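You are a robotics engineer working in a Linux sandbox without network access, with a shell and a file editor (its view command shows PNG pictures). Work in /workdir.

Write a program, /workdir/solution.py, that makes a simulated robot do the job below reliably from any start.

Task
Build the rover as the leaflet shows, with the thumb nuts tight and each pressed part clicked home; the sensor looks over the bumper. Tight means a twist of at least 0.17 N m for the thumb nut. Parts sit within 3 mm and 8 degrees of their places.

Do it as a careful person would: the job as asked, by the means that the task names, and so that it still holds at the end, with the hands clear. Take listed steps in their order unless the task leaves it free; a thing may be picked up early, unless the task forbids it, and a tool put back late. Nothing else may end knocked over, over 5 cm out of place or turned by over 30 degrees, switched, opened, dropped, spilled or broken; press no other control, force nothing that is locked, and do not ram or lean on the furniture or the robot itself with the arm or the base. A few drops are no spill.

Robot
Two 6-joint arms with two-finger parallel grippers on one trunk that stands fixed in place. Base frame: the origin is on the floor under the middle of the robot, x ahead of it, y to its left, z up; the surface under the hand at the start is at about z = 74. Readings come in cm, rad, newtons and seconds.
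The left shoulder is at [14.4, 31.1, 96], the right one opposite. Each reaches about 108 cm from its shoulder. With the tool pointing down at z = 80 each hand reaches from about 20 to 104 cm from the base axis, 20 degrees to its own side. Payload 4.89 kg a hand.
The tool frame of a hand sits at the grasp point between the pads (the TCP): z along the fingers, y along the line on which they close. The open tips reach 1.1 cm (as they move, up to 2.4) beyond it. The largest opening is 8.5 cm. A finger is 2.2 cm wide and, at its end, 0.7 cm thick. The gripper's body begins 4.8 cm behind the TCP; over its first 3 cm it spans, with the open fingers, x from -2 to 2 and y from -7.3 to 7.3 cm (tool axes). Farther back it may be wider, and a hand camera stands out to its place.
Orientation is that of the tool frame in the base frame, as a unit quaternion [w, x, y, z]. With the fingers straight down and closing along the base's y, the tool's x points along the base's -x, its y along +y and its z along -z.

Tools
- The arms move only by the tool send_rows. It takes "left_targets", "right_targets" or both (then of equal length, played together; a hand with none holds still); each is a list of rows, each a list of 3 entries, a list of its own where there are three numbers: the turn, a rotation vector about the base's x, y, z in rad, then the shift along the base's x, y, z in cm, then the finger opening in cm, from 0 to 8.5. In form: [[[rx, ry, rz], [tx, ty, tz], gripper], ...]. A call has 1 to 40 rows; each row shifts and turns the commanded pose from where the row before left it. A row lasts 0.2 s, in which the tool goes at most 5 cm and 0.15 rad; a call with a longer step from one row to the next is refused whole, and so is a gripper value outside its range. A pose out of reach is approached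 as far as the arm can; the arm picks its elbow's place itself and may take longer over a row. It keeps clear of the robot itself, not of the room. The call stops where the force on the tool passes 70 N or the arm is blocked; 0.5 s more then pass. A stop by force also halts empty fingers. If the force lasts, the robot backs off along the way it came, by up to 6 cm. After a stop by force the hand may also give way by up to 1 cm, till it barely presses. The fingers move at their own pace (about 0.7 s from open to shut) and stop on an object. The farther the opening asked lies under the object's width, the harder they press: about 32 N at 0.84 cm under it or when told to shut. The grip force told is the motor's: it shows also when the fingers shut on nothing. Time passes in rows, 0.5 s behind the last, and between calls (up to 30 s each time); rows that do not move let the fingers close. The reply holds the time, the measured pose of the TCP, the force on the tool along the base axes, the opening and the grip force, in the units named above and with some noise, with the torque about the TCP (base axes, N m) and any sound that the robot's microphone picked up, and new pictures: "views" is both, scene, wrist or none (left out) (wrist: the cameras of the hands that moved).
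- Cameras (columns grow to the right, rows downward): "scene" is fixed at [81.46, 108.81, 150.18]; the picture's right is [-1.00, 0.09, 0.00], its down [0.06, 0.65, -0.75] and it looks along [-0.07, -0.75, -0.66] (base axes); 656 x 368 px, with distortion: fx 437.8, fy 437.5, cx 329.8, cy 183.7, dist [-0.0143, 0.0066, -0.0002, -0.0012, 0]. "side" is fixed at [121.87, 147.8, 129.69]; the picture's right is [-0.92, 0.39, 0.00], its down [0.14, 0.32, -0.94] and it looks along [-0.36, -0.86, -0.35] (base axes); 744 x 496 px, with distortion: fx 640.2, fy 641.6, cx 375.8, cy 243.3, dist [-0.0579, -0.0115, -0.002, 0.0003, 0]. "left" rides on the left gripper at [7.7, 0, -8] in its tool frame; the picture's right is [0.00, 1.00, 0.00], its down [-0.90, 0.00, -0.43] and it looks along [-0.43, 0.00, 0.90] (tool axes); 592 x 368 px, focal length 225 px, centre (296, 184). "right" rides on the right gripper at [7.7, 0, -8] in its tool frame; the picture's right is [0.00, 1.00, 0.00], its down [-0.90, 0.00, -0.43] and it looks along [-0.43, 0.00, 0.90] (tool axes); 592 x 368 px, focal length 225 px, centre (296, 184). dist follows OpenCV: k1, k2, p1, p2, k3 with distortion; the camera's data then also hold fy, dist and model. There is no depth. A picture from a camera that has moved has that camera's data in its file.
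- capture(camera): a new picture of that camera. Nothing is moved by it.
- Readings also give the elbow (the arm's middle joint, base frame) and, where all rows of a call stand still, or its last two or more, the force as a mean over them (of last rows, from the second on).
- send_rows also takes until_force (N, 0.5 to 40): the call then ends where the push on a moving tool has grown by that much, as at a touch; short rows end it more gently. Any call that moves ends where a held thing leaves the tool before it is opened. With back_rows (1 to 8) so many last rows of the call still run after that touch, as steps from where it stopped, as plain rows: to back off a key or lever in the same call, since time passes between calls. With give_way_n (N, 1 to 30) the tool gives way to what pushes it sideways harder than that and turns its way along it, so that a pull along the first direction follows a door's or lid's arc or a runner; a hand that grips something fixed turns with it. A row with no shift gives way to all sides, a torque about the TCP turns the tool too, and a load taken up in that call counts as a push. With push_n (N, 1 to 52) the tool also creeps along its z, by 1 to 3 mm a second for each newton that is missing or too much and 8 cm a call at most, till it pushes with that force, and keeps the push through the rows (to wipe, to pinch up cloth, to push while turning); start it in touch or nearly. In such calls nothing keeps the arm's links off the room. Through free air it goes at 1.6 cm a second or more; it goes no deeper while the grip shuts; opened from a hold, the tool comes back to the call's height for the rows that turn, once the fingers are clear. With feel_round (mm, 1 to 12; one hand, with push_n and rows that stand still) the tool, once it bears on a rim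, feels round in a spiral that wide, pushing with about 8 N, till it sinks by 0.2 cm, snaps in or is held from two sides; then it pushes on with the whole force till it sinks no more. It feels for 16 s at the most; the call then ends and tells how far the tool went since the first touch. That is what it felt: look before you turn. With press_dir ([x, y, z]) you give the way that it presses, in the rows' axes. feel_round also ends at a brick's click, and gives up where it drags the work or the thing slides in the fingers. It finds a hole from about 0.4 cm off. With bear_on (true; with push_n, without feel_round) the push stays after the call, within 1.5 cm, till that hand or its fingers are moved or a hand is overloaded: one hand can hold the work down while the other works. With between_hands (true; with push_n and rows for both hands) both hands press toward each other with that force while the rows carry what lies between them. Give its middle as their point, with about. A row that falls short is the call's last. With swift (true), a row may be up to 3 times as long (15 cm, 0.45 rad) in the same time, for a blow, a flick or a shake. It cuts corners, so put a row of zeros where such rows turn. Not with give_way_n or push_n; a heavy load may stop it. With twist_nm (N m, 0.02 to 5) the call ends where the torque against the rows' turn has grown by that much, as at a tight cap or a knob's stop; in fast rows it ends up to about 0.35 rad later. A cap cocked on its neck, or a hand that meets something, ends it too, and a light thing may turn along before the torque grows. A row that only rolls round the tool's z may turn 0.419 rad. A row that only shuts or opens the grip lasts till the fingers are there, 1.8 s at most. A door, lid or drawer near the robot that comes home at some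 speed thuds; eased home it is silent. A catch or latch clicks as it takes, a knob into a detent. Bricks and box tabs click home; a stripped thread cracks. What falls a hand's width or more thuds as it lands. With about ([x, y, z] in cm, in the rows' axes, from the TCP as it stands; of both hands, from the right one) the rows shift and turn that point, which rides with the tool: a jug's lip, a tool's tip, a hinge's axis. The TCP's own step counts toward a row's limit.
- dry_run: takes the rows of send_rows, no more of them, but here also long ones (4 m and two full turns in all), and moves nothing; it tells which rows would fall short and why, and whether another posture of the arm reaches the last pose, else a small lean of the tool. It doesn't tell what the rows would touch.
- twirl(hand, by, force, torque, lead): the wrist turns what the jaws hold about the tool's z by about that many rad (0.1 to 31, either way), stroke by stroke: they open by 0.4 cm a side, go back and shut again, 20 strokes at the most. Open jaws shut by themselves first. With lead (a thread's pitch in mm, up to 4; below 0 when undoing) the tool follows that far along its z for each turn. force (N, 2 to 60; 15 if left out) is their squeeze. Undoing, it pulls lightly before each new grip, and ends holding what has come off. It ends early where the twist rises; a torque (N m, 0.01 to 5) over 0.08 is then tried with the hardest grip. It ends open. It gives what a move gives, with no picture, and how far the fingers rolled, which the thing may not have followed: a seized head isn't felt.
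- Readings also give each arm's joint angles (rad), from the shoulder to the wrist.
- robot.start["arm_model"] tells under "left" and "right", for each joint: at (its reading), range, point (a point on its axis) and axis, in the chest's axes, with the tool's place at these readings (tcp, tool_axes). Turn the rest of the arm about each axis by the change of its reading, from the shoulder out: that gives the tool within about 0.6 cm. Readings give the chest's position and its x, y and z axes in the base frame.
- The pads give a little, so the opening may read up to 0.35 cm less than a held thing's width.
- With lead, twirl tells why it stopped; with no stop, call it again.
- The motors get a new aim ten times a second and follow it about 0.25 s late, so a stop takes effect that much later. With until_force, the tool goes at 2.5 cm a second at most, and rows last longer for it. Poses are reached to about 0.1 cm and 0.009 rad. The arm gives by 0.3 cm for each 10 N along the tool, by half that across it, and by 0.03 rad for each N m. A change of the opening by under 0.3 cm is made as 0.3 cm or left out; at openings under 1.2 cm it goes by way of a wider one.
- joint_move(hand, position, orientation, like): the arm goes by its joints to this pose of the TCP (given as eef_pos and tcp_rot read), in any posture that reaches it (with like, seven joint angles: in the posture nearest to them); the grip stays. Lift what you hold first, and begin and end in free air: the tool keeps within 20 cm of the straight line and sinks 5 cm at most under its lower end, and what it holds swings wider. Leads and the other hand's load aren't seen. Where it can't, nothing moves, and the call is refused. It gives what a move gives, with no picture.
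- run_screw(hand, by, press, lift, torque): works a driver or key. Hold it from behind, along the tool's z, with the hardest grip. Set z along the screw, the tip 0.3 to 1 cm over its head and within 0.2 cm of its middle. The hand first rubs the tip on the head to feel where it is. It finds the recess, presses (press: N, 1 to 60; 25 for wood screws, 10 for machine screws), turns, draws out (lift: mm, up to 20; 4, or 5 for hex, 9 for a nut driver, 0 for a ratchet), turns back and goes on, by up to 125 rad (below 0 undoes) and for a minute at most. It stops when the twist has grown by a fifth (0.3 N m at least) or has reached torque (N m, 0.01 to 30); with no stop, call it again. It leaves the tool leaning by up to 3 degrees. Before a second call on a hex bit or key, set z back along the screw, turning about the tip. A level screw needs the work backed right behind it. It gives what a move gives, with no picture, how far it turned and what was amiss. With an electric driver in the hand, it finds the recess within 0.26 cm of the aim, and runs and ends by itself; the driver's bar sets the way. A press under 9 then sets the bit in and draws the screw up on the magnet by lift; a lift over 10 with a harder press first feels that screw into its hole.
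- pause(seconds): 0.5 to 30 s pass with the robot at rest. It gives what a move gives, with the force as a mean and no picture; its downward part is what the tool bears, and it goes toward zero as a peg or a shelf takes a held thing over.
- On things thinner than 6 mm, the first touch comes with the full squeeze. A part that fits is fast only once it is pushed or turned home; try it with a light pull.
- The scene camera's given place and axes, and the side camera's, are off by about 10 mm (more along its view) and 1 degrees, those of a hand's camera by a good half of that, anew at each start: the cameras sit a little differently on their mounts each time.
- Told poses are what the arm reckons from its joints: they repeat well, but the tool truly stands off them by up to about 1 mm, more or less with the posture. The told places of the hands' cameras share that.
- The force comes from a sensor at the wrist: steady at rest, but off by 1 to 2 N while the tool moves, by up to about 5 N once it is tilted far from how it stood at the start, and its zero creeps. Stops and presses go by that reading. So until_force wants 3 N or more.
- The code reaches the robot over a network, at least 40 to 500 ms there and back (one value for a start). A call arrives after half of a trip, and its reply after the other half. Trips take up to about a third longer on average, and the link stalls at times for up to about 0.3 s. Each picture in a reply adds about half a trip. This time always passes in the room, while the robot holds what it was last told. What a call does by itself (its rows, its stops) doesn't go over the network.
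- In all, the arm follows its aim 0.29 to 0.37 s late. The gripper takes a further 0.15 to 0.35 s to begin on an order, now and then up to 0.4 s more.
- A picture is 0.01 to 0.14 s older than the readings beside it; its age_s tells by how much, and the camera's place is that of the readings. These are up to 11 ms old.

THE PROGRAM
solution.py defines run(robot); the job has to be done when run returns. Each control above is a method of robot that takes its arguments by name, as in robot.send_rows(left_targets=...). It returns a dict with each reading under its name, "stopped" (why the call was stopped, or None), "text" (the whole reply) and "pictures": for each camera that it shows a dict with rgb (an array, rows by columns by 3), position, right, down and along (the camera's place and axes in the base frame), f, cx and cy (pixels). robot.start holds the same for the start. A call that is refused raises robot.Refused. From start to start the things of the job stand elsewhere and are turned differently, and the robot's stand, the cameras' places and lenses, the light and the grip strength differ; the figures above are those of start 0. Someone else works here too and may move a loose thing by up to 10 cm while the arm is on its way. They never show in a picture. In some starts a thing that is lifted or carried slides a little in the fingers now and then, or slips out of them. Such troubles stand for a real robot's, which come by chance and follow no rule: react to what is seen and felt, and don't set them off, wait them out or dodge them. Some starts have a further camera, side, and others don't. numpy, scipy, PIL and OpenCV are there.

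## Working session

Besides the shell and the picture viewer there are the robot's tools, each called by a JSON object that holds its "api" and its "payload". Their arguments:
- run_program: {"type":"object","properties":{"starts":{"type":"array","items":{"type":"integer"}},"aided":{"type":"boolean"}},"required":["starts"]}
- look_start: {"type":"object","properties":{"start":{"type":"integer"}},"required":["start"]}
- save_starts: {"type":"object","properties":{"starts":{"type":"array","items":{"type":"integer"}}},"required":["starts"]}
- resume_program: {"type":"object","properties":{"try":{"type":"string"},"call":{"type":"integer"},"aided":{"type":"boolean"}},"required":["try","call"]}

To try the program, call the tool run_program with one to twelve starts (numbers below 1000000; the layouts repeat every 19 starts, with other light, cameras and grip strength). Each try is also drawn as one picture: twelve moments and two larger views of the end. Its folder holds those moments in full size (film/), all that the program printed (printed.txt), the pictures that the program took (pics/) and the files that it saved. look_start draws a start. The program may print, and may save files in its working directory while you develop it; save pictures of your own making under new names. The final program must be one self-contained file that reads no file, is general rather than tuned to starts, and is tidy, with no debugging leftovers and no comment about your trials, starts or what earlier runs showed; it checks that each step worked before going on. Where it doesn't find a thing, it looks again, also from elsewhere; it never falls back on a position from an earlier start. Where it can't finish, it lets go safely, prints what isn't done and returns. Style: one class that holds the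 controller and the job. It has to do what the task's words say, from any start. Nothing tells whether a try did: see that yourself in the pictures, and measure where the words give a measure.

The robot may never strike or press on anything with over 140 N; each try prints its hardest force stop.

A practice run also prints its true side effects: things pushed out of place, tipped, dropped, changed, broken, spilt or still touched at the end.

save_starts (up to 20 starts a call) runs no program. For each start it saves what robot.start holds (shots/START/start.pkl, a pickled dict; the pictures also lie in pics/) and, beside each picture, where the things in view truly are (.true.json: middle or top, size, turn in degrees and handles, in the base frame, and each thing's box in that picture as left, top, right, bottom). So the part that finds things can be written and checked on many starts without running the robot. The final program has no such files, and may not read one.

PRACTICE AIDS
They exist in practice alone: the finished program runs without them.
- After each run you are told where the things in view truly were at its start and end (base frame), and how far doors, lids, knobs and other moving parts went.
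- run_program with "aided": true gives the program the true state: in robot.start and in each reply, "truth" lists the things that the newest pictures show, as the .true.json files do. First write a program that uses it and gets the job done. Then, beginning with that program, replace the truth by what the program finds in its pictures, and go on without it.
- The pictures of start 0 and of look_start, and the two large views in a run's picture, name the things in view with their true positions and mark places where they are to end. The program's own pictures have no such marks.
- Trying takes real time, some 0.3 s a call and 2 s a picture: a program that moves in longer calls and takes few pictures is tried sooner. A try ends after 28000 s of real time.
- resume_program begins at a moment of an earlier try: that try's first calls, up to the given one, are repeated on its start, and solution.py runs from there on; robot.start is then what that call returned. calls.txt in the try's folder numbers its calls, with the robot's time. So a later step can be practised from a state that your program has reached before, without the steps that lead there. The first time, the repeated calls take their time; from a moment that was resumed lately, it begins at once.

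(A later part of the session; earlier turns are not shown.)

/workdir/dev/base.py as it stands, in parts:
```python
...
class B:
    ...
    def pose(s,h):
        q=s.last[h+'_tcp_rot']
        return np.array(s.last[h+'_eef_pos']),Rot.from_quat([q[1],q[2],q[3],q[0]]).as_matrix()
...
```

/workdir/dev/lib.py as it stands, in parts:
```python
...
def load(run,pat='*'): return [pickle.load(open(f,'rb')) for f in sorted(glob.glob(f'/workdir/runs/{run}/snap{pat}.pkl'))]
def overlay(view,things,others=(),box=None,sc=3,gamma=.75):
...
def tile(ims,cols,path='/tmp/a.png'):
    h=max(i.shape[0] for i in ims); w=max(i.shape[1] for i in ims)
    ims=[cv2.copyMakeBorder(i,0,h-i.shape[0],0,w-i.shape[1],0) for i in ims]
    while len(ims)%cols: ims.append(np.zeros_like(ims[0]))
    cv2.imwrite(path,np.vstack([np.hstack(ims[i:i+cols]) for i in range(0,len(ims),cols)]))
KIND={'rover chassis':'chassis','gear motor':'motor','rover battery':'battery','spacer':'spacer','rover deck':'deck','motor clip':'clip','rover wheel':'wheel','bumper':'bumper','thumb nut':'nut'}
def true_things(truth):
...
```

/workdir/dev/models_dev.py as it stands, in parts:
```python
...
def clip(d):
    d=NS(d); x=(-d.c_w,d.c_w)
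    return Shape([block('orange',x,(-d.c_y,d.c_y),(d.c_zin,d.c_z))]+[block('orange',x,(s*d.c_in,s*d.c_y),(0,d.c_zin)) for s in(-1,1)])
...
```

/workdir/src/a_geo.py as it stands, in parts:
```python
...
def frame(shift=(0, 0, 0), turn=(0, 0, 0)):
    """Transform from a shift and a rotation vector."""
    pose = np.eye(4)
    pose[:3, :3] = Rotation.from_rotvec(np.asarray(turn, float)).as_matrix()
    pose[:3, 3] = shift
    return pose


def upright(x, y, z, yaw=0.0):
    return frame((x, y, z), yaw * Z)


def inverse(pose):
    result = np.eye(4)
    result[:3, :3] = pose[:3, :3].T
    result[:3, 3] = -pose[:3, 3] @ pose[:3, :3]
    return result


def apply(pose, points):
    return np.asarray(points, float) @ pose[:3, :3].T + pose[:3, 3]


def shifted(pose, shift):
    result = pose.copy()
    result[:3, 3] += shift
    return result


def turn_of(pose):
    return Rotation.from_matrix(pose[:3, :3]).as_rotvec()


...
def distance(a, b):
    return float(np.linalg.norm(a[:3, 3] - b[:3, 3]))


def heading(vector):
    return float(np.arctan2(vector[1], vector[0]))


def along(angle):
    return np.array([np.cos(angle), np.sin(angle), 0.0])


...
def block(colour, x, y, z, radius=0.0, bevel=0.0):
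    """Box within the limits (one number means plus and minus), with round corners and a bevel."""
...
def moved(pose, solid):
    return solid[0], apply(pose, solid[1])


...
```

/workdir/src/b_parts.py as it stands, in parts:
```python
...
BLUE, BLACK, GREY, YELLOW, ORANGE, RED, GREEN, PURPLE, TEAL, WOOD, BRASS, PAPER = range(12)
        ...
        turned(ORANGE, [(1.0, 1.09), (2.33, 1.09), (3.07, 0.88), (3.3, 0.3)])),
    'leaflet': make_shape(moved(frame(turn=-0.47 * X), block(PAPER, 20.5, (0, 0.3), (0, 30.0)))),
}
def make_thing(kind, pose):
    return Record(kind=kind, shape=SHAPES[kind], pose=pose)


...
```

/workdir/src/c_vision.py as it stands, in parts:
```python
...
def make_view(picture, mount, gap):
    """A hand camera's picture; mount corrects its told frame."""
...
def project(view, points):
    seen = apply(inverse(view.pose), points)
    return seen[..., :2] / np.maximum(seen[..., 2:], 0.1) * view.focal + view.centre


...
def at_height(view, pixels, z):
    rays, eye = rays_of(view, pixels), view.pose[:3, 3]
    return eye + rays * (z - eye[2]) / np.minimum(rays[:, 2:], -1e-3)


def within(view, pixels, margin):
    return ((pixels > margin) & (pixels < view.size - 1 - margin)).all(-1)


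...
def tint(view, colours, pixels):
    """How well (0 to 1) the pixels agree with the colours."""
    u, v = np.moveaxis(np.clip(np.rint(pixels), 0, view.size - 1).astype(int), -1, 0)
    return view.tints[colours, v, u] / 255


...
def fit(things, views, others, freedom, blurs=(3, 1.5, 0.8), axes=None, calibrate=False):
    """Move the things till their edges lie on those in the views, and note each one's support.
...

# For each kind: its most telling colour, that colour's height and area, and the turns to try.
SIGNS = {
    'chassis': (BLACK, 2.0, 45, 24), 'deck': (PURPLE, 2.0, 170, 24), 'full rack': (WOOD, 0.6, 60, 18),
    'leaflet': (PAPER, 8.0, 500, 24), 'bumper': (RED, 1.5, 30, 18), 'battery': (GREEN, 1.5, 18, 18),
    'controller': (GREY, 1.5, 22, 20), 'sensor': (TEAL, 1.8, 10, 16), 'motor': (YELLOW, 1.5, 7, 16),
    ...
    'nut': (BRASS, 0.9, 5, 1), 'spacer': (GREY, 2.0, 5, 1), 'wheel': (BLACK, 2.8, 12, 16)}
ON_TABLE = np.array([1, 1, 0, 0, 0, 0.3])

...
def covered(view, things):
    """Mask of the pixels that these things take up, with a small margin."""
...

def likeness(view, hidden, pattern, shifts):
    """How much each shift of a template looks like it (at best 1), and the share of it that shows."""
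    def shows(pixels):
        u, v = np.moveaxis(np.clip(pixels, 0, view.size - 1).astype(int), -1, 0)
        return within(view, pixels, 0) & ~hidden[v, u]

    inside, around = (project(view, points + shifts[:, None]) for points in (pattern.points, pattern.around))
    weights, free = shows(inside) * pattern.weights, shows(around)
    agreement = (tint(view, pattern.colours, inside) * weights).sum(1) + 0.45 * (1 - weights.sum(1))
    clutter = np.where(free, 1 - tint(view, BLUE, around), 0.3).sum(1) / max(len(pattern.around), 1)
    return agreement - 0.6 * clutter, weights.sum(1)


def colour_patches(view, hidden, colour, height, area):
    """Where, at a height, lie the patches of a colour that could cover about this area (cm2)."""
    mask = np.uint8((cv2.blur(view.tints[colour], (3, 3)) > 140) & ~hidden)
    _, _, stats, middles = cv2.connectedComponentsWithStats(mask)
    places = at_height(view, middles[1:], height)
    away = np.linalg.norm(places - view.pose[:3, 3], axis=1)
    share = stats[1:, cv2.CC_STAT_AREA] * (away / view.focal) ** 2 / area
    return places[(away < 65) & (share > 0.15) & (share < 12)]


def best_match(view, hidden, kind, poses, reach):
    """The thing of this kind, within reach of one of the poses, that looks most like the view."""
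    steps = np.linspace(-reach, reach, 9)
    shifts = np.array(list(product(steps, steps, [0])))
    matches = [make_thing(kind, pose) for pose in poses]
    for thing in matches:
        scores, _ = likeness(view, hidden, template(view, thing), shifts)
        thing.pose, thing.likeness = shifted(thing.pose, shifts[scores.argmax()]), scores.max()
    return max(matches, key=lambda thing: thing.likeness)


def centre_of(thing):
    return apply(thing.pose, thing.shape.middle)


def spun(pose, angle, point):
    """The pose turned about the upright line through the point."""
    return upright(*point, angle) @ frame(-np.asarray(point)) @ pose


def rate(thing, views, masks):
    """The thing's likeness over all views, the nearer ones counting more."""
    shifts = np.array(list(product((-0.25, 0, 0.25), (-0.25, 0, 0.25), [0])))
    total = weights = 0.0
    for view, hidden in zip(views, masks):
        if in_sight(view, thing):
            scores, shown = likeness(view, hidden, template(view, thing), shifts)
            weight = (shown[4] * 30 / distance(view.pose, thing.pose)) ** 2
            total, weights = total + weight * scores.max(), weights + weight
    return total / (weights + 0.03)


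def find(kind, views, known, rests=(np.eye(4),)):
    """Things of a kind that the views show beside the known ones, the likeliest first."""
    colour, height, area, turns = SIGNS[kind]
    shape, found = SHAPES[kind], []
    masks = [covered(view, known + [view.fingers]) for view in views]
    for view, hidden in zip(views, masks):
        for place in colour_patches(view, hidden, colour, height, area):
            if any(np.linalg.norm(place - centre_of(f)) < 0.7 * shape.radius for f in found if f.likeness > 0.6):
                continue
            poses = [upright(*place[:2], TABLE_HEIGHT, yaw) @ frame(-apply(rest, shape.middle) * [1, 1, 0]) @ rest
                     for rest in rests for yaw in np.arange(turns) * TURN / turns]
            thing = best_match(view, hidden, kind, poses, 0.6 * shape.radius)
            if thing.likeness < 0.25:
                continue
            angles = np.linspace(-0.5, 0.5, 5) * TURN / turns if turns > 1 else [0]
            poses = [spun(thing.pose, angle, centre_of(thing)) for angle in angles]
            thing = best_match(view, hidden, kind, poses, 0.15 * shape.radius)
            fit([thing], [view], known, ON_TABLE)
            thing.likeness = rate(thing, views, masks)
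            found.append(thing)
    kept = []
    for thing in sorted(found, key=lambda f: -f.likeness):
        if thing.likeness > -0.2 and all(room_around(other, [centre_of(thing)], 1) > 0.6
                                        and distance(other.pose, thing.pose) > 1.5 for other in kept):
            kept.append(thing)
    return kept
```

View /tmp/a.png

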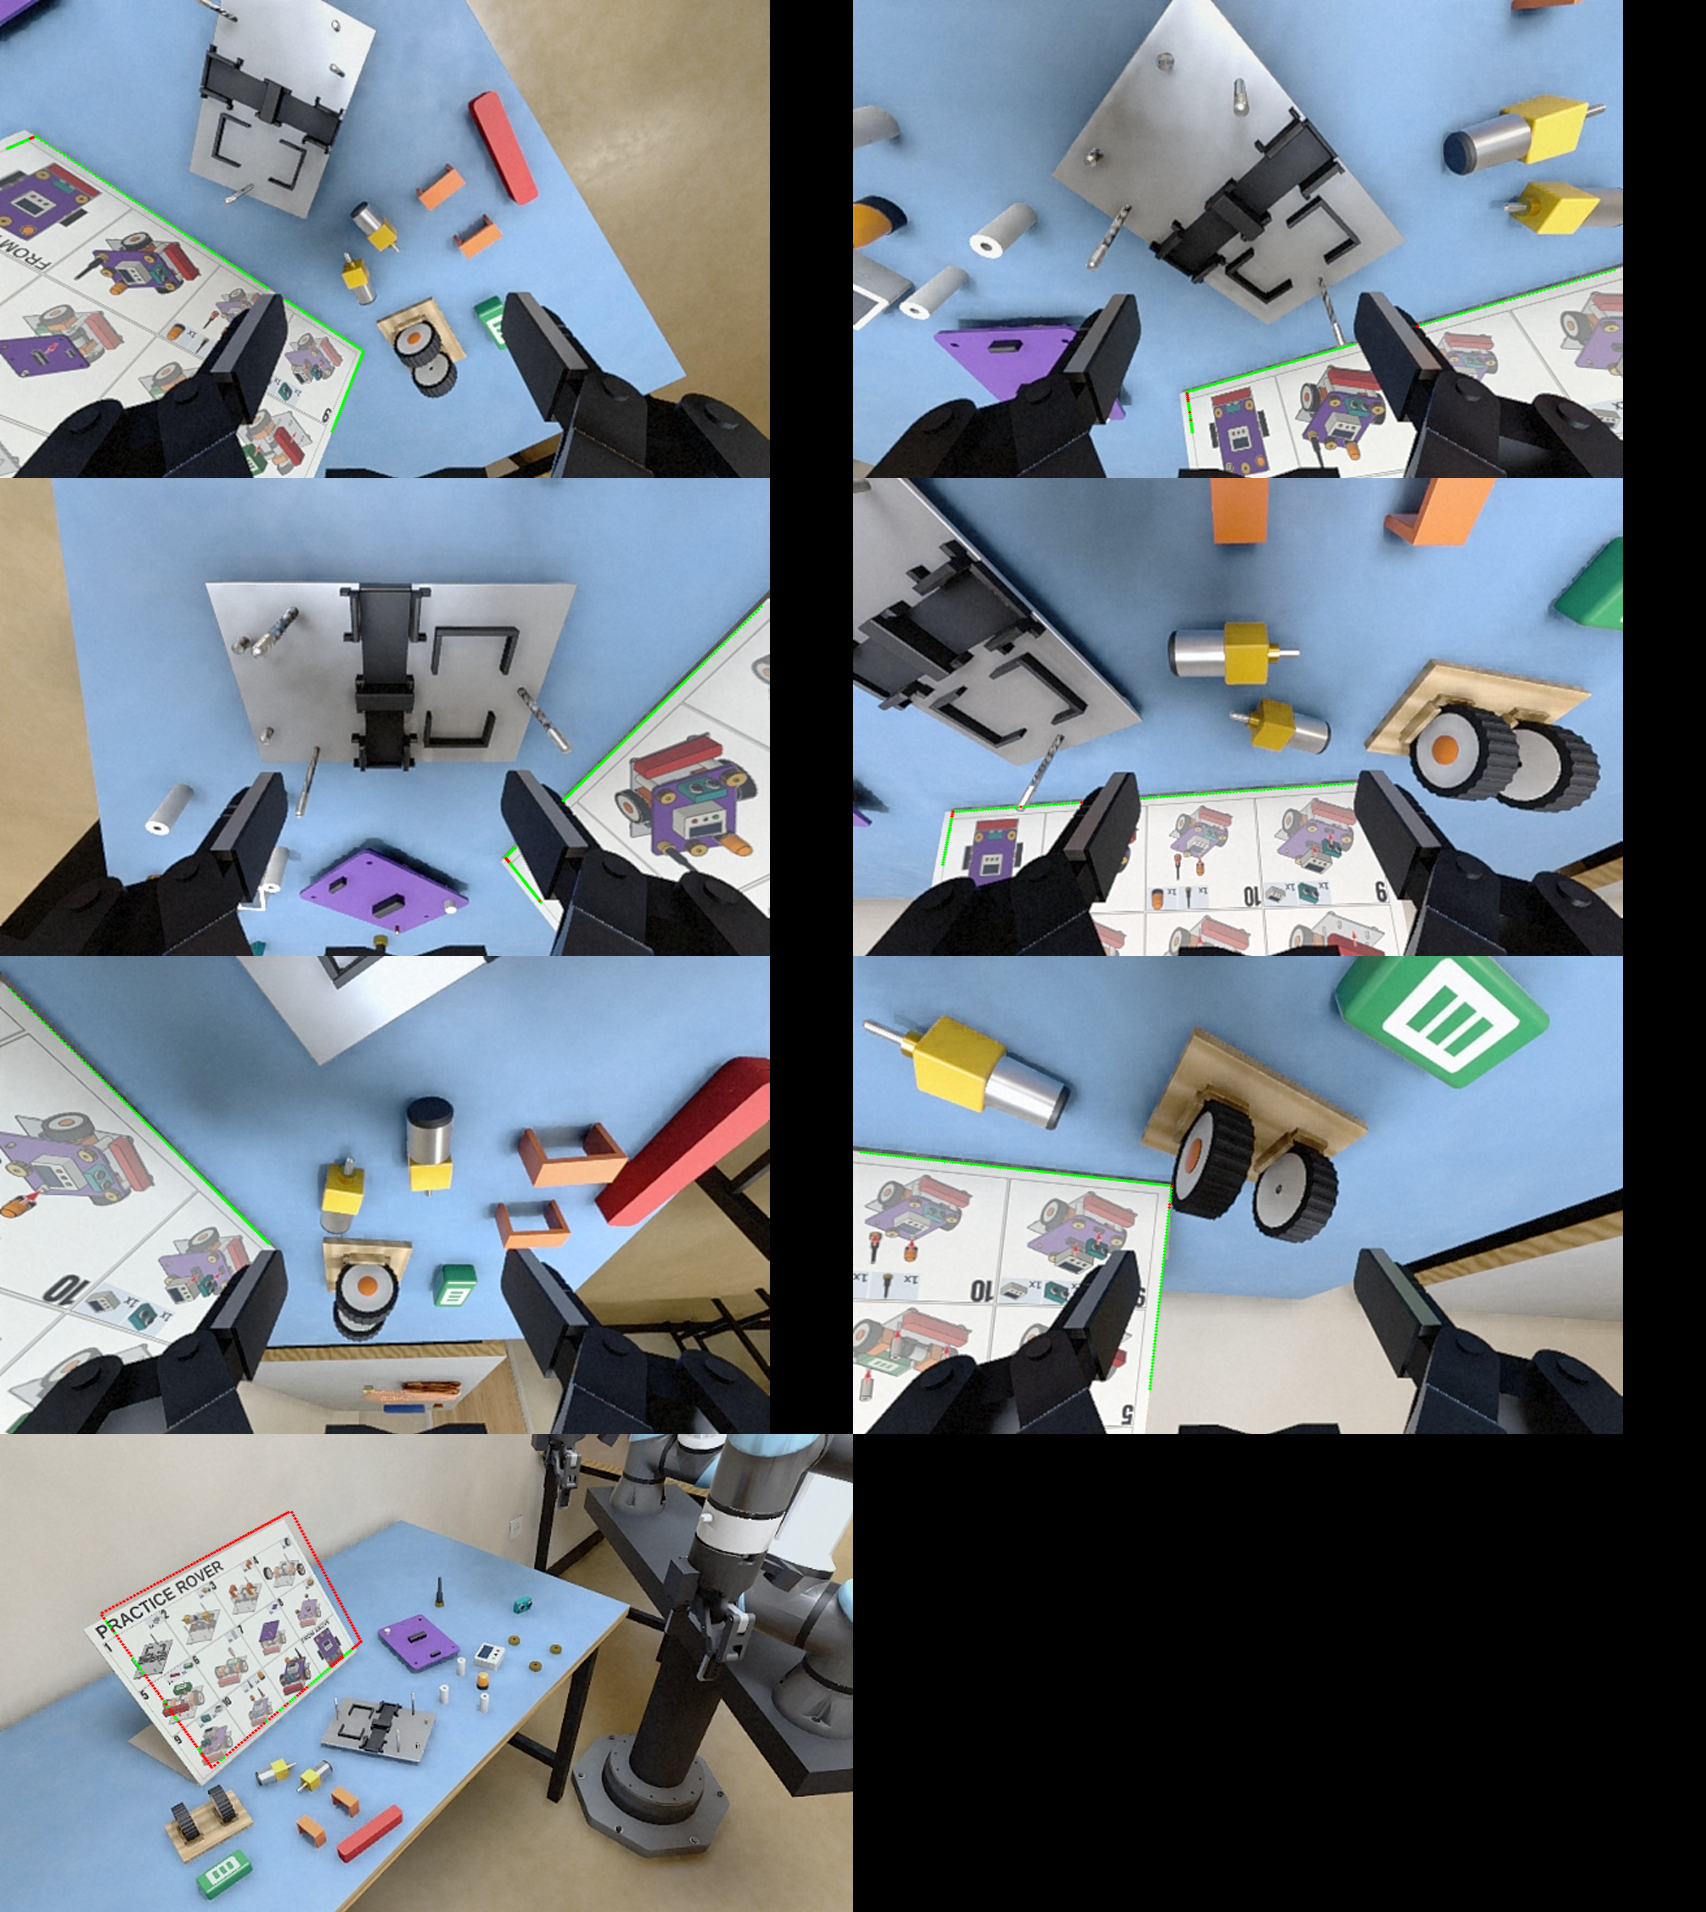

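```bash
cd /workdir && python3 - <<'E'
s=open('src/b_parts.py').read()
s=s.replace("moved(frame(turn=-0.47 * X), block(PAPER, 20.5, (0, 0.3), (0, 30.0)))","moved(frame(0.55 * Z, -0.51 * X), block(PAPER, 21.0, (0, 1.0), (0, 29.7)))")
open('src/b_parts.py','w').write(s)
s=open('src/c_vision.py').read()
s=s.replace("'leaflet': (PAPER, 8.0, 500, 24)","'leaflet': (PURPLE, 6.0, 25, 24)")
s=s.replace("places = at_height(view, middles[1:], height)","places = at_height(view, middles[1:], TABLE_HEIGHT + height)")
open('src/c_vision.py','w').write(s)
E
cat > dev/c5.py <<'E'
from lib import *
res=pickle.load(open('c2.pkl','rb')); out={}
COUNT={'chassis':1,'deck':1,'leaflet':1,'full rack':1}|dict(bumper=1,battery=1,controller=1,sensor=1,motor=2,beacon=1,clip=2,antenna=1,nut=3,spacer=3)
for k in map(int,sys.argv[1:]):
    P=load(f'005_start{k}'); m=res[k][0]; V=[make_view(p,frame(m[:3],m[3:6]),8.5) for p in P]; TT=[make_thing(*a) for a in res[k][1]]
    known=[]; line=[]; t0=time.time()
    for kind,n in COUNT.items():
        f=find(kind,V[:6],known,[frame(1.6*Z)] if kind=='deck' else [np.eye(4)])
        known+=f[:n]
        err=[min([distance(a.pose,b.pose) for b in TT if b.kind==kind]+[9]) for a in f[:n]]
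        line.append(kind[:4]+' '+','.join(f'{a.likeness:.2f}'+(f'!{e:.1f}' if .6<e<9 or (e==9 and kind in KIND.values()) else '') for a,e in zip(f,err))+(f'({f[n].likeness:.2f})' if len(f)>n else ''))
    t1=time.time()-t0
    fit(known,V[:6],known,ON_TABLE,(3,2,1,.8),calibrate=True); M=inverse(V[0].told)@V[0].pose
    for v in V: v.pose=v.told@M
    fit(known,V,known,ON_TABLE,(2,1,.8),calibrate=True); M2=inverse(V[0].told)@V[0].pose; d=inverse(M)@M2
    print(k,round(t1),round(time.time()-t0),*line); print('   ',d[:3,3],turn_of(d),max(min([distance(a.pose,b.pose) for a in known if b.kind==a.kind]+[9]) for b in true_things(P[1]['truth']) if b.kind!='wheel').__round__(2))
    out[k]=(M2,[(t.kind,t.pose) for t in known])
    pickle.dump(out[k],open(f'/workdir/dev/w{k}.pkl','wb'))
E
cd dev && export OMP_NUM_THREADS=1 OPENBLAS_NUM_THREADS=1 && (python3 c5.py 1 2 3 4 5 6 > /tmp/o1 & python3 c5.py 7 8 9 10 11 12 > /tmp/o2; wait; cat /tmp/o1 /tmp/o2)
```

```text
1 21 25 chas 0.90(0.58) deck 0.73 leaf 0.23(0.17) full 0.65(0.26) bump 0.81 batt 0.66 cont 0.72(0.29) sens 0.67 moto 0.70!0.7,0.68!0.7(0.27) beac 0.64(0.32) clip 0.67,0.61(0.03) ante 0.62(0.24) nut 0.68,0.67,0.62(0.03) spac 0.78,0.78,0.60(0.44)
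    [ 0.007 -0.02   0.03 ] [-0.001 -0.    -0.   ] 0.1
2 24 28 chas 0.90(0.49) deck 0.77(0.10) leaf 0.25(0.21) full 0.64(0.27) bump 0.64 batt 0.58 cont 0.75(0.18) sens 0.63 moto 0.71,0.64(0.31) beac 0.57(0.41) clip 0.67,0.45 ante 0.56(0.22) nut 0.69,0.65,0.63(0.23) spac 0.79,0.77,0.76(0.44)
    [-0.004 -0.006  0.015] [-0.  0. -0.] 0.14
3 27 31 chas 0.82(0.26) deck 0.75 leaf 0.31(0.27) full 0.63(0.30) bump 0.78(0.00) batt 0.66 cont 0.76(0.30) sens 0.68 moto 0.61,0.60(0.33) beac 0.63(0.43) clip 0.64,0.62 ante 0.62(0.35) nut 0.67,0.66,0.55(0.23) spac 0.70,0.65,0.64(0.43)
    [0.003 0.002 0.02 ] [ 0. -0. -0.] 0.13
4 27 32 chas 0.86(0.23) deck 0.74 leaf 0.13(0.12) full 0.65(0.16) bump 0.77 batt 0.64 cont 0.65(0.23) sens 0.60(0.01) moto 0.67,0.60(0.24) beac 0.63(0.41) clip 0.58,0.56(0.05) ante 0.57(0.32) nut 0.62,0.61,0.56(0.13) spac 0.72,0.72,0.66(0.38)
    [ 0.01  -0.021  0.049] [-0.001 -0.    -0.001] 0.13
5 25 30 chas 0.87(0.40) deck 0.75 leaf 0.27(0.16) full 0.65(0.35) bump 0.83 batt 0.63 cont 0.84(0.30) sens 0.72 moto 0.80,0.56(0.31) beac 0.70(0.37) clip 0.65,0.56 ante 0.68(0.24) nut 0.76,0.74,0.71(0.29) spac 0.74,0.74,0.73(0.45)
    [-0.021  0.004 -0.012] [ 0.     0.001 -0.   ] 0.18
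6 21 25 chas 0.76!0.8(0.25) deck 0.79 leaf 0.43(0.35) full 0.63(0.28) bump 0.69 batt 0.63 cont 0.76(0.35) sens 0.67 moto 0.67,0.65(0.28) beac 0.65(0.35) clip 0.66,0.60 ante 0.60(0.24) nut 0.76,0.68,0.61(0.16) spac 0.79,0.71,0.67(0.52)
    [ 0.013 -0.006  0.033] [ 0. -0.  0.] 0.62
7 30 34 chas 0.76(0.29) deck 0.70 leaf 0.31(0.31) full 0.69(0.31) bump 0.70(0.22) batt 0.60 cont 0.66(0.32) sens 0.61 moto 0.60,0.54(0.26) beac 0.65(0.28) clip 0.46,0.34 ante 0.63(0.42) nut 0.66,0.60,0.57(0.05) spac 0.56,0.44!9.0,0.41(0.40)
    [-0.001 -0.003  0.026] [-0. -0.  0.] 7.71
8 25 29 chas 0.77!0.6(0.25) deck 0.77 leaf 0.37(0.31) full 0.67(0.28) bump 0.81(0.13) batt 0.75 cont 0.81(0.29) sens 0.72 moto 0.71,0.71(0.28) beac 0.72(0.46) clip 0.70,0.70(-0.03) ante 0.70(0.19) nut 0.80,0.71,0.65(0.12) spac 0.86,0.80,0.72(0.47)
    [-0.002 -0.007  0.039] [-0.001 -0.    -0.   ] 0.74
9 27 32 chas 0.88(0.52) deck 0.62(0.01) leaf 0.39(0.39) full 0.56(0.27) bump 0.75 batt 0.69 cont 0.75(0.26) sens 0.65 moto 0.73,0.67(0.24) beac 0.69(0.30) clip 0.65,0.59 ante 0.67(0.20) nut 0.74,0.68,0.68(0.03) spac 0.80,0.79,0.77(0.26)
    [-0.007 -0.021  0.035] [-0.001  0.     0.   ] 0.13
10 24 28 chas 0.90(0.25) deck 0.73 leaf 0.25(0.16) full 0.56(0.30) bump 0.75(0.10) batt 0.65 cont 0.79(0.14) sens 0.67 moto 0.73,0.64(0.26) beac 0.61(0.33) clip 0.66,0.59 ante 0.62(0.24) nut 0.70,0.68,0.63(0.10) spac 0.76,0.65,0.64(0.38)
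    [-0.002 -0.016  0.033] [-0.001  0.    -0.   ] 0.13
11 27 32 chas 0.86(0.24) deck 0.61 leaf 0.30(0.25) full 0.49(0.34) bump 0.66(-0.20) batt 0.61 cont 0.73(0.33) sens 0.65 moto 0.64!0.7,0.60(0.27) beac 0.64(0.39) clip 0.54,0.50 ante 0.66(0.24) nut 0.67,0.57,0.53(0.02) spac 0.60,0.57,0.52(0.36)
    [-0.003 -0.007  0.045] [-0.     0.    -0.001] 0.21
12 24 28 chas 0.89(0.51) deck 0.73 leaf 0.40(0.32) full 0.67(0.25) bump 0.84 batt 0.62 cont 0.81(0.31) sens 0.67 moto 0.64,0.56(0.28) beac 0.67(0.39) clip 0.65,0.58 ante 0.68(0.25) nut 0.70,0.69,0.64(0.19) spac 0.70,0.69,0.67(0.46)
    [0.002 0.    0.047] [-0. -0.  0.] 0.13
```

```bash
cd /workdir && cat > dev/c8.py <<'E'
from lib import *
ims=[]
for k in range(1,13):
    M,T=pickle.load(open(f'w{k}.pkl','rb')); T=[make_thing(*a) for a in T]
    v=make_view(load(f'005_start{k}','_001*')[0],M,8.5); ims.append(overlay(v,T,sc=1))
    L=[t for t in T if t.kind=='leaflet'][0]; print(k,L.pose[:2,3],np.degrees(heading(L.pose[:3,1])).round())
tile(ims,3)
E
cd dev; python3 c8.py
```

```text
1 [98.44   7.724] -2.0
2 [110.578  25.153] -117.0
3 [90.475  8.121] 177.0
4 [88.934 12.444] -95.0
5 [109.012  22.149] -145.0
6 [102.684  17.564] 150.0
7 [86.589  7.896] 142.0
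8 [105.429  18.069] 99.0
9 [107.891  13.327] -162.0
10 [94.416 -2.601] -161.0
11 [105.96   20.315] 99.0
12 [106.487  15.755] 165.0
```

View /tmp/a.png

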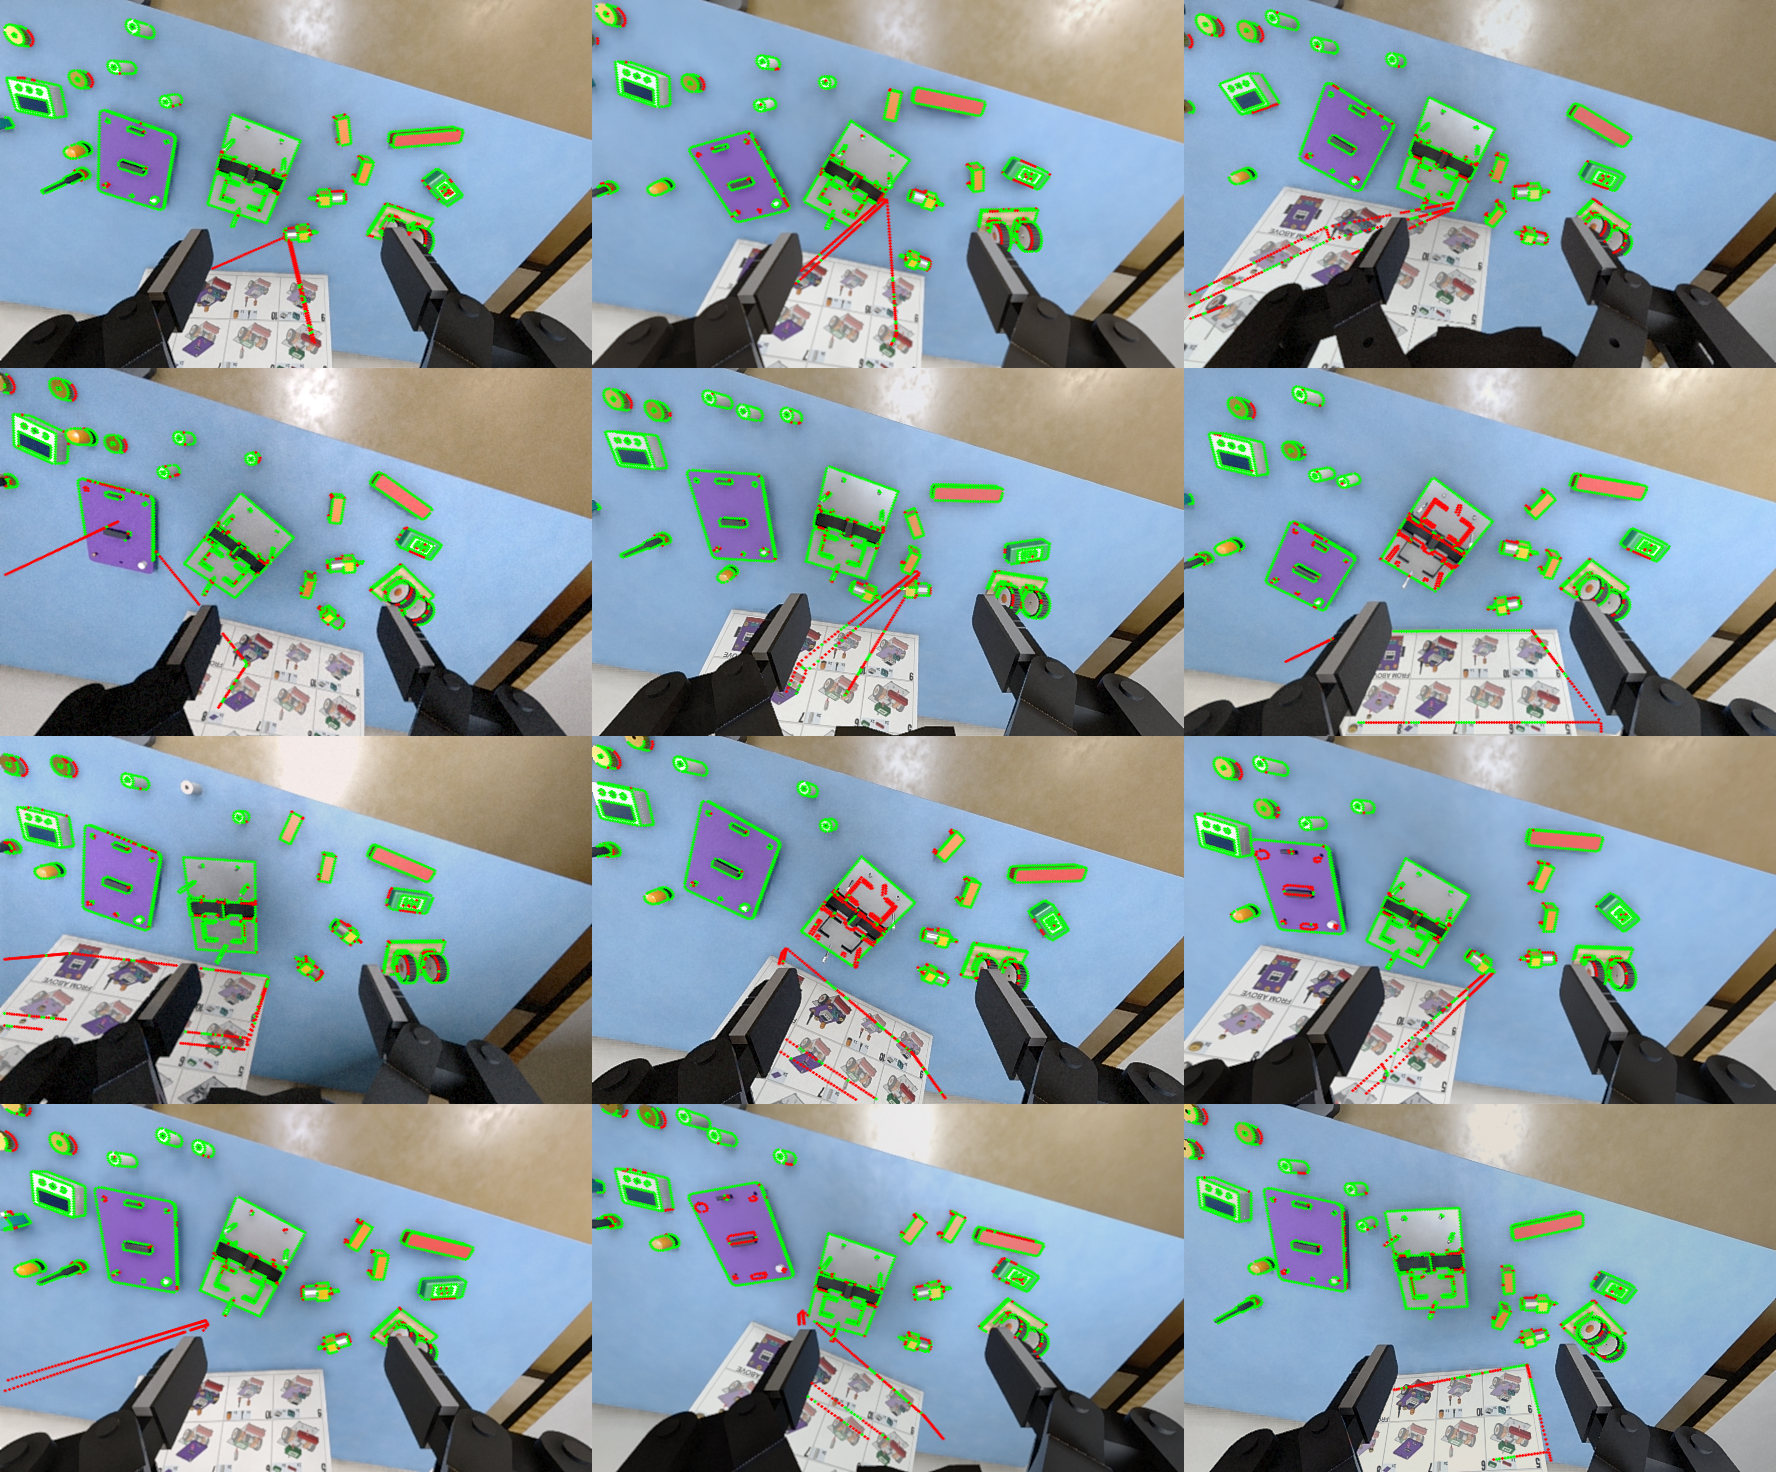

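```bash
cd /workdir && python3 - <<'E'
s=open('src/c_vision.py').read()
i=s.index('# For each kind: its most telling'); j=s.index('ON_TABLE = ')
s=s[:i]+'''# For each kind: its most telling colour, that colour's height and area, and the turn after which
# it looks the same again (0 for round things).
SIGNS = {
    'chassis': (BLACK, 2.0, 45, TURN), 'deck': (PURPLE, 2.0, 170, TURN), 'full rack': (WOOD, 0.6, 60, np.pi),
    'bumper': (RED, 1.5, 30, np.pi), 'battery': (GREEN, 1.5, 18, np.pi), 'controller': (GREY, 1.5, 22, TURN),
    'sensor': (TEAL, 1.8, 10, TURN), 'motor': (YELLOW, 1.5, 7, TURN), 'beacon': (ORANGE, 2.3, 5, 0),
    'clip': (ORANGE, 2.5, 10, np.pi), 'antenna': (BLACK, 3.5, 4, 0), 'nut': (BRASS, 0.9, 5, 0),
    'spacer': (GREY, 2.0, 5, 0), 'wheel': (BLACK, 2.8, 12, TURN)}
'''+s[j:]
i=s.index('def likeness'); j=s.index('def colour_patches')
s=s[:i]+'''def showing(view, hidden, pixels):
    u, v = np.moveaxis(np.clip(pixels, 0, view.size - 1).astype(int), -1, 0)
    return within(view, pixels, 0) & ~hidden[v, u]


def likeness(view, hidden, pattern, shifts):
    """How much each shift of a template looks like it (at best 1), and the share of it that shows."""
    inside, around = (project(view, points + shifts[:, None]) for points in (pattern.points, pattern.around))
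    weights, free = showing(view, hidden, inside) * pattern.weights, showing(view, hidden, around)
    agreement = (tint(view, pattern.colours, inside) * weights).sum(1) + 0.45 * (1 - weights.sum(1))
    clutter = np.where(free, 1 - tint(view, BLUE, around), 0.3).sum(1) / max(len(pattern.around), 1)
    return agreement - 0.6 * clutter, weights.sum(1)


def on_table(view, hidden, place, radius):
    """Whether enough table top shows around the place."""
    ring = [[*place[:2], TABLE_HEIGHT] + radius * along(a) for a in np.arange(16) * TURN / 16]
    pixels = project(view, ring)
    shown = showing(view, hidden, pixels)
    return tint(view, BLUE, pixels[shown]).sum() > 0.4 * max(shown.sum(), 4)


def square(reach, steps):
    return np.array(list(product(*[np.linspace(-reach, reach, steps)] * 2, [0])))


'''+s[j:]
s=s.replace('''    steps = np.linspace(-reach, reach, 9)
    shifts = np.array(list(product(steps, steps, [0])))
''','''    shifts = square(reach, 7)
''')
s=s.replace("    shifts = np.array(list(product((-0.25, 0, 0.25), (-0.25, 0, 0.25), [0])))\n","    shifts = square(0.25, 3)\n")
i=s.index('def find(')
s=s[:i]+'''def match_near(view, hidden, kind, rest, place, known):
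    """The best fits of a thing that rests in this way near the place: one for each way round."""
    shape, period = SHAPES[kind], SIGNS[kind][3] if rest[2, 2] > 0.9 else TURN
    centred = frame(-apply(rest, shape.middle) * [1, 1, 0]) @ rest
    poses = [upright(*place[:2], TABLE_HEIGHT, yaw) @ centred for yaw in np.arange(0, max(period, 0.1), TURN / 20)]
    rough = best_match(view, hidden, kind, poses, 0.55 * shape.radius)
    if rough.likeness < 0.25:
        return
    for half_turn in np.arange(0, max(period, 0.1), np.pi):
        angles = half_turn + (np.linspace(-0.16, 0.16, 5) if period else np.zeros(1))
        thing = best_match(view, hidden, kind, [spun(rough.pose, a, centre_of(rough)) for a in angles],
                           0.15 * shape.radius)
        fit([thing], [view], known, ON_TABLE)
        yield thing


def find(kind, views, known, rests=(np.eye(4),)):
    """Things of a kind that the views show beside the known ones, the likeliest first."""
    colour, height, area, _ = SIGNS[kind]
    radius, found = SHAPES[kind].radius, []
    masks = [covered(view, known + [view.fingers]) for view in views]
    for view, hidden in zip(views, masks):
        for place in colour_patches(view, hidden, colour, height, area):
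            settled = any(np.linalg.norm(place - centre_of(f)) < 0.7 * radius and f.likeness > 0.65 for f in found)
            if settled or not on_table(view, hidden, place, radius + 1):
                continue
            for thing in [t for rest in rests for t in match_near(view, hidden, kind, rest, place, known)]:
                thing.likeness = 0.6 * rate(thing, views, masks) + 0.5 * thing.support
                found.append(thing)
    kept = []
    for thing in sorted(found, key=lambda f: -f.likeness):
        if all(np.linalg.norm(centre_of(other) - centre_of(thing)) > max(0.8 * radius, 1.5) for other in kept):
            kept.append(thing)
    return kept


def find_leaflet(views, known, near):
    """The leaflet, facing the robot: paper above a straight foot with table before and beside it."""
    widths = np.linspace(-19.5, 19.5, 9)
    face = [(x, 0.55 * z, z) for x, z in product(widths, (2, 7))]
    table = [(x, -1.5, 0) for x in widths] + [(23 * s, 1, 0) for s in SIDES]
    colours = np.repeat([PAPER, BLUE], [len(face), len(table)])
    weights = np.repeat([1, 1.5, 6], [len(face), len(widths), 2])
    masks = [covered(view, known + [view.fingers]) for view in views]
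    pose = upright(*near[:2], TABLE_HEIGHT, heading(near) - TURN / 4)
    for shifts, angles in ((square(40, 41), np.linspace(-1.5, 1.5, 25)), (square(3, 9), np.linspace(-0.15, 0.15, 9))):
        scores = np.zeros((len(angles), len(shifts)))
        for (k, angle), (view, hidden) in product(enumerate(angles), zip(views, masks)):
            pixels = project(view, apply(pose @ frame(turn=angle * Z), face + table) + shifts[:, None])
            scores[k] += ((tint(view, colours, pixels) - 0.6) * showing(view, hidden, pixels)) @ weights
        k, n = np.unravel_index(scores.argmax(), scores.shape)
        pose = shifted(pose @ frame(turn=angles[k] * Z), shifts[n])
    leaflet = make_thing('leaflet', pose)
    fit([leaflet], views, known, 2 * ON_TABLE, (8, 4, 2))
    return leaflet


'''
open('src/c_vision.py','w').write(s)
E
cat > dev/c5.py <<'E'
from lib import *
COUNT={'deck':1,'leaflet':1,'full rack':1}|dict(bumper=1,battery=1,controller=1,sensor=1,motor=2,beacon=1,clip=2,antenna=1,nut=3,spacer=3)
for k in map(int,sys.argv[1:]):
    P=load(f'005_start{k}'); V=[make_view(p,np.eye(4),8.5) for p in P]; seen={}
    for p in P:
        for t in p['truth']: seen[(t['name'],tuple(t['centre']))]=t
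    TT=true_things(seen.values())
    line=[]; t0=time.time()
    known=find('chassis',V[:2],[])[:1]; line.append(f'chas {known[0].likeness:.2f}')
    def calib(n,blurs):
        fit(known,V[:n],known,ON_TABLE,blurs,calibrate=True); M=inverse(V[0].told)@V[0].pose
        for v in V: v.pose=v.told@M
        return M
    calib(6,(10,6,3,2))
    for kind,n in COUNT.items():
        if kind=='leaflet':
            known.append(find_leaflet(V[:6],known,known[0].pose[:3,3])); line.append(f'leaf {known[-1].support:.2f}'); calib(6,(4,2,1)); continue
        f=find(kind,V[:6],known,[frame(1.6*Z)] if kind=='deck' else [np.eye(4)])
        known+=f[:n]
        err=[min([distance(a.pose,b.pose) for b in TT if b.kind==kind]+[9]) for a in f[:n]]
        line.append(kind[:4]+' '+','.join(f'{a.likeness:.2f}'+(f'!{e:.1f}' if .6<e<9 or (e==9 and kind in KIND.values()) else '') for a,e in zip(f,err))+(f'({f[n].likeness:.2f})' if len(f)>n else ''))
    t1=time.time()-t0
    M=calib(6,(3,2,1,.8)); M2=calib(11,(2,1,.8)); d=inverse(M)@M2
    print(k,round(t1),round(time.time()-t0),*line); print('   ',d[:3,3],turn_of(d),max(min([distance(a.pose,b.pose) for a in known if b.kind==a.kind]+[9]) for b in TT if b.kind!='wheel').__round__(2),np.array([t.support for t in known]).round(2))
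    pickle.dump((M2,[(t.kind,t.pose) for t in known]),open(f'/workdir/dev/w{k}.pkl','wb'))
E
cd dev && export OMP_NUM_THREADS=1 OPENBLAS_NUM_THREADS=1 && (python3 c5.py 1 2 3 4 5 6 > /tmp/o1 & python3 c5.py 7 8 9 10 11 12 > /tmp/o2; wait; cat /tmp/o1 /tmp/o2); python3 c8.py
```

```text
1 11 15 chas 0.87 deck 0.79 leaf 0.75 full 0.72(0.39) bump 0.91 batt 0.74 cont 0.87(0.18) sens 0.79 moto 0.77,0.66(0.29) beac 0.75(0.37) clip 0.73,0.67 ante 0.77(0.29) nut 0.76,0.75,0.73(0.14) spac 0.87,0.87,0.79(-0.01)
    [ 0.008 -0.023  0.03 ] [-0.001 -0.    -0.001] 0.1 [0.69 0.61 0.7  0.54 0.81 0.63 0.8  0.53 0.53 0.48 0.78 0.6  0.58 0.78 0.63 0.57 0.61 0.72 0.7  0.65]
2 14 18 chas 0.83 deck 0.80(0.11) leaf 0.44 full 0.66(0.29) bump 0.71 batt 0.60 cont 0.82(0.29) sens 0.58 moto 0.72,0.63(0.28) beac 0.68(0.45) clip 0.70,0.63 ante 0.70(0.29) nut 0.72,0.67,0.66(0.09) spac 0.82,0.80,0.78(0.23)
    [-0.006 -0.009  0.017] [-0.  0. -0.] 0.13 [0.65 0.6  0.37 0.5  0.66 0.55 0.76 0.46 0.57 0.43 0.69 0.59 0.53 0.69 0.58 0.56 0.57 0.7  0.68 0.69]
3 12 16 chas 0.65 deck 0.76 leaf 0.84 full 0.69(0.29) bump 0.85 batt 0.69 cont 0.80(0.32) sens 0.67 moto 0.66,0.59(0.25) beac 0.71(0.41) clip 0.71,0.67 ante 0.69(0.29) nut 0.75,0.72,0.67(0.16) spac 0.71,0.71,0.68(0.23)
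    [0.002 0.005 0.018] [ 0. -0. -0.] 0.13 [0.65 0.6  0.77 0.54 0.7  0.62 0.69 0.53 0.51 0.4  0.66 0.49 0.54 0.72 0.56 0.51 0.64 0.65 0.61 0.58]
4 13 17 chas 0.77 deck 0.78 leaf 0.78 full 0.71(0.41) bump 0.87 batt 0.71 cont 0.77(0.32) sens 0.56(0.10) moto 0.67,0.61(0.47) beac 0.78(0.41) clip 0.68,0.65 ante 0.69(0.30) nut 0.74,0.74,0.70(0.17) spac 0.76,0.72,0.71(0.39)
    [ 0.004 -0.01   0.04 ] [-0.    -0.    -0.001] 0.18 [0.64 0.61 0.74 0.51 0.63 0.62 0.7  0.44 0.5  0.42 0.69 0.52 0.49 0.67 0.6  0.55 0.57 0.63 0.61 0.59]
5 14 18 chas 0.83 deck 0.80 leaf 0.73 full 0.71(0.28) bump 0.68!0.9 batt 0.70 cont 0.90(0.23) sens 0.68 moto 0.81,0.65(0.26) beac 0.70(0.37) clip 0.70,0.69 ante 0.80(0.30) nut 0.87,0.84,0.83(0.09) spac 0.83,0.81,0.79(-0.13)
    [-0.02   0.003 -0.016] [ 0.     0.001 -0.001] 0.18 [0.69 0.64 0.68 0.58 0.82 0.58 0.77 0.57 0.56 0.46 0.72 0.59 0.58 0.81 0.58 0.67 0.6  0.66 0.63 0.63]
6 14 18 chas 0.77 deck 0.76 leaf 0.67 full 0.68(0.30) bump 0.83 batt 0.67 cont 0.86(0.24) sens 0.77 moto 0.68,0.64(0.23) beac 0.72(0.33) clip 0.71,0.66 ante 0.73(0.24) nut 0.86,0.76,0.66(0.18) spac 0.84,0.76,0.76(0.12)
    [ 0.004 -0.008  0.021] [-0. -0. -0.] 0.27 [0.67 0.56 0.67 0.54 0.68 0.56 0.77 0.47 0.53 0.45 0.75 0.58 0.5  0.74 0.63 0.59 0.59 0.72 0.67 0.69]
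7 12 16 chas 0.76 deck 0.76 leaf 0.85 full 0.68(0.21) bump 0.81(0.12) batt 0.67 cont 0.77(0.25) sens 0.55 moto 0.59,0.56(0.27) beac 0.75(0.36) clip 0.58,0.53 ante 0.69(0.39) nut 0.74,0.67,0.66(0.23) spac 0.66,0.52,0.50(0.23)
    [-0.004 -0.004  0.015] [-0.  0.  0.] 0.23 [0.58 0.6  0.82 0.5  0.62 0.56 0.66 0.43 0.45 0.41 0.7  0.44 0.41 0.57 0.6  0.52 0.49 0.46 0.46 0.43]
8 12 15 chas 0.76 deck 0.81 leaf 0.75 full 0.72(0.31) bump 0.94 batt 0.79 cont 0.90(0.10) sens 0.72 moto 0.76,0.70(0.29) beac 0.83(0.44) clip 0.77,0.72(-0.00) ante 0.79(0.34) nut 0.84,0.84,0.81(0.17) spac 0.91,0.90,0.87(-0.09)
    [-0.008 -0.02   0.032] [-0.001  0.     0.   ] 0.13 [0.71 0.67 0.66 0.56 0.87 0.64 0.81 0.55 0.56 0.48 0.84 0.64 0.67 0.79 0.68 0.61 0.68 0.78 0.78 0.74]
9 13 17 chas 0.82 deck 0.74 leaf 0.84 full 0.63(0.23) bump 0.77 batt 0.75 cont 0.85(0.45) sens 0.62 moto 0.78,0.64(0.21) beac 0.77(0.32) clip 0.74,0.64(0.06) ante 0.75(0.22) nut 0.82,0.75,0.75(0.12) spac 0.84,0.82,0.80(0.36)
    [-0.007 -0.015  0.033] [-0.001  0.     0.   ] 0.14 [0.7  0.61 0.79 0.52 0.71 0.66 0.76 0.44 0.55 0.45 0.77 0.64 0.53 0.79 0.62 0.59 0.6  0.68 0.71 0.7 ]
10 13 17 chas 0.82 deck 0.78 leaf 0.69 full 0.73(0.19) bump 0.85(0.17) batt 0.75(0.26) cont 0.89(0.22) sens 0.67 moto 0.75,0.63(0.40) beac 0.66(0.29) clip 0.75,0.67 ante 0.69(0.29) nut 0.79,0.79,0.70(0.13) spac 0.87,0.77,0.76(0.12)
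    [ 0.001 -0.016  0.03 ] [-0.001  0.    -0.   ] 0.13 [0.67 0.6  0.62 0.58 0.7  0.57 0.84 0.49 0.58 0.45 0.77 0.61 0.52 0.74 0.6  0.6  0.61 0.73 0.69 0.67]
11 15 19 chas 0.79 deck 0.76 leaf 0.77 full 0.65(0.29) bump 0.80(0.10) batt 0.67 cont 0.82(0.28) sens 0.61 moto 0.67,0.63(0.21) beac 0.65(0.44) clip 0.61,0.54 ante 0.71(0.31) nut 0.75,0.70,0.69(0.09) spac 0.69,0.68,0.67(0.36)
    [-0.004 -0.01   0.048] [-0.     0.    -0.001] 0.21 [0.62 0.59 0.68 0.53 0.71 0.59 0.68 0.49 0.48 0.42 0.67 0.47 0.43 0.67 0.51 0.53 0.6  0.55 0.52 0.6 ]
12 13 17 chas 0.84 deck 0.80 leaf 0.77 full 0.72(0.24) bump 0.97 batt 0.71(0.17) cont 0.90(0.22) sens 0.72 moto 0.65,0.59(0.35) beac 0.75(0.41) clip 0.75,0.70 ante 0.86(0.21) nut 0.84,0.82,0.79 spac 0.80,0.77,0.73(-0.02)
    [0.001 0.    0.047] [-0. -0.  0.] 0.16 [0.67 0.67 0.75 0.59 0.85 0.63 0.79 0.56 0.57 0.47 0.74 0.59 0.63 0.84 0.61 0.66 0.67 0.63 0.7  0.69]
1 [102.296  13.306] -34.0
2 [95.022 13.241] -45.0
3 [84.877 17.318] -43.0
4 [105.028  23.346] -47.0
5 [98.302 15.514] -40.0
6 [104.066  22.973] -30.0
7 [84.107 10.19 ] -44.0
8 [103.055  21.016] -64.0
9 [87.533 11.706] -46.0
10 [100.13   12.926] -27.0
11 [99.772 18.15 ] -60.0
12 [102.739  17.59 ] -24.0
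```

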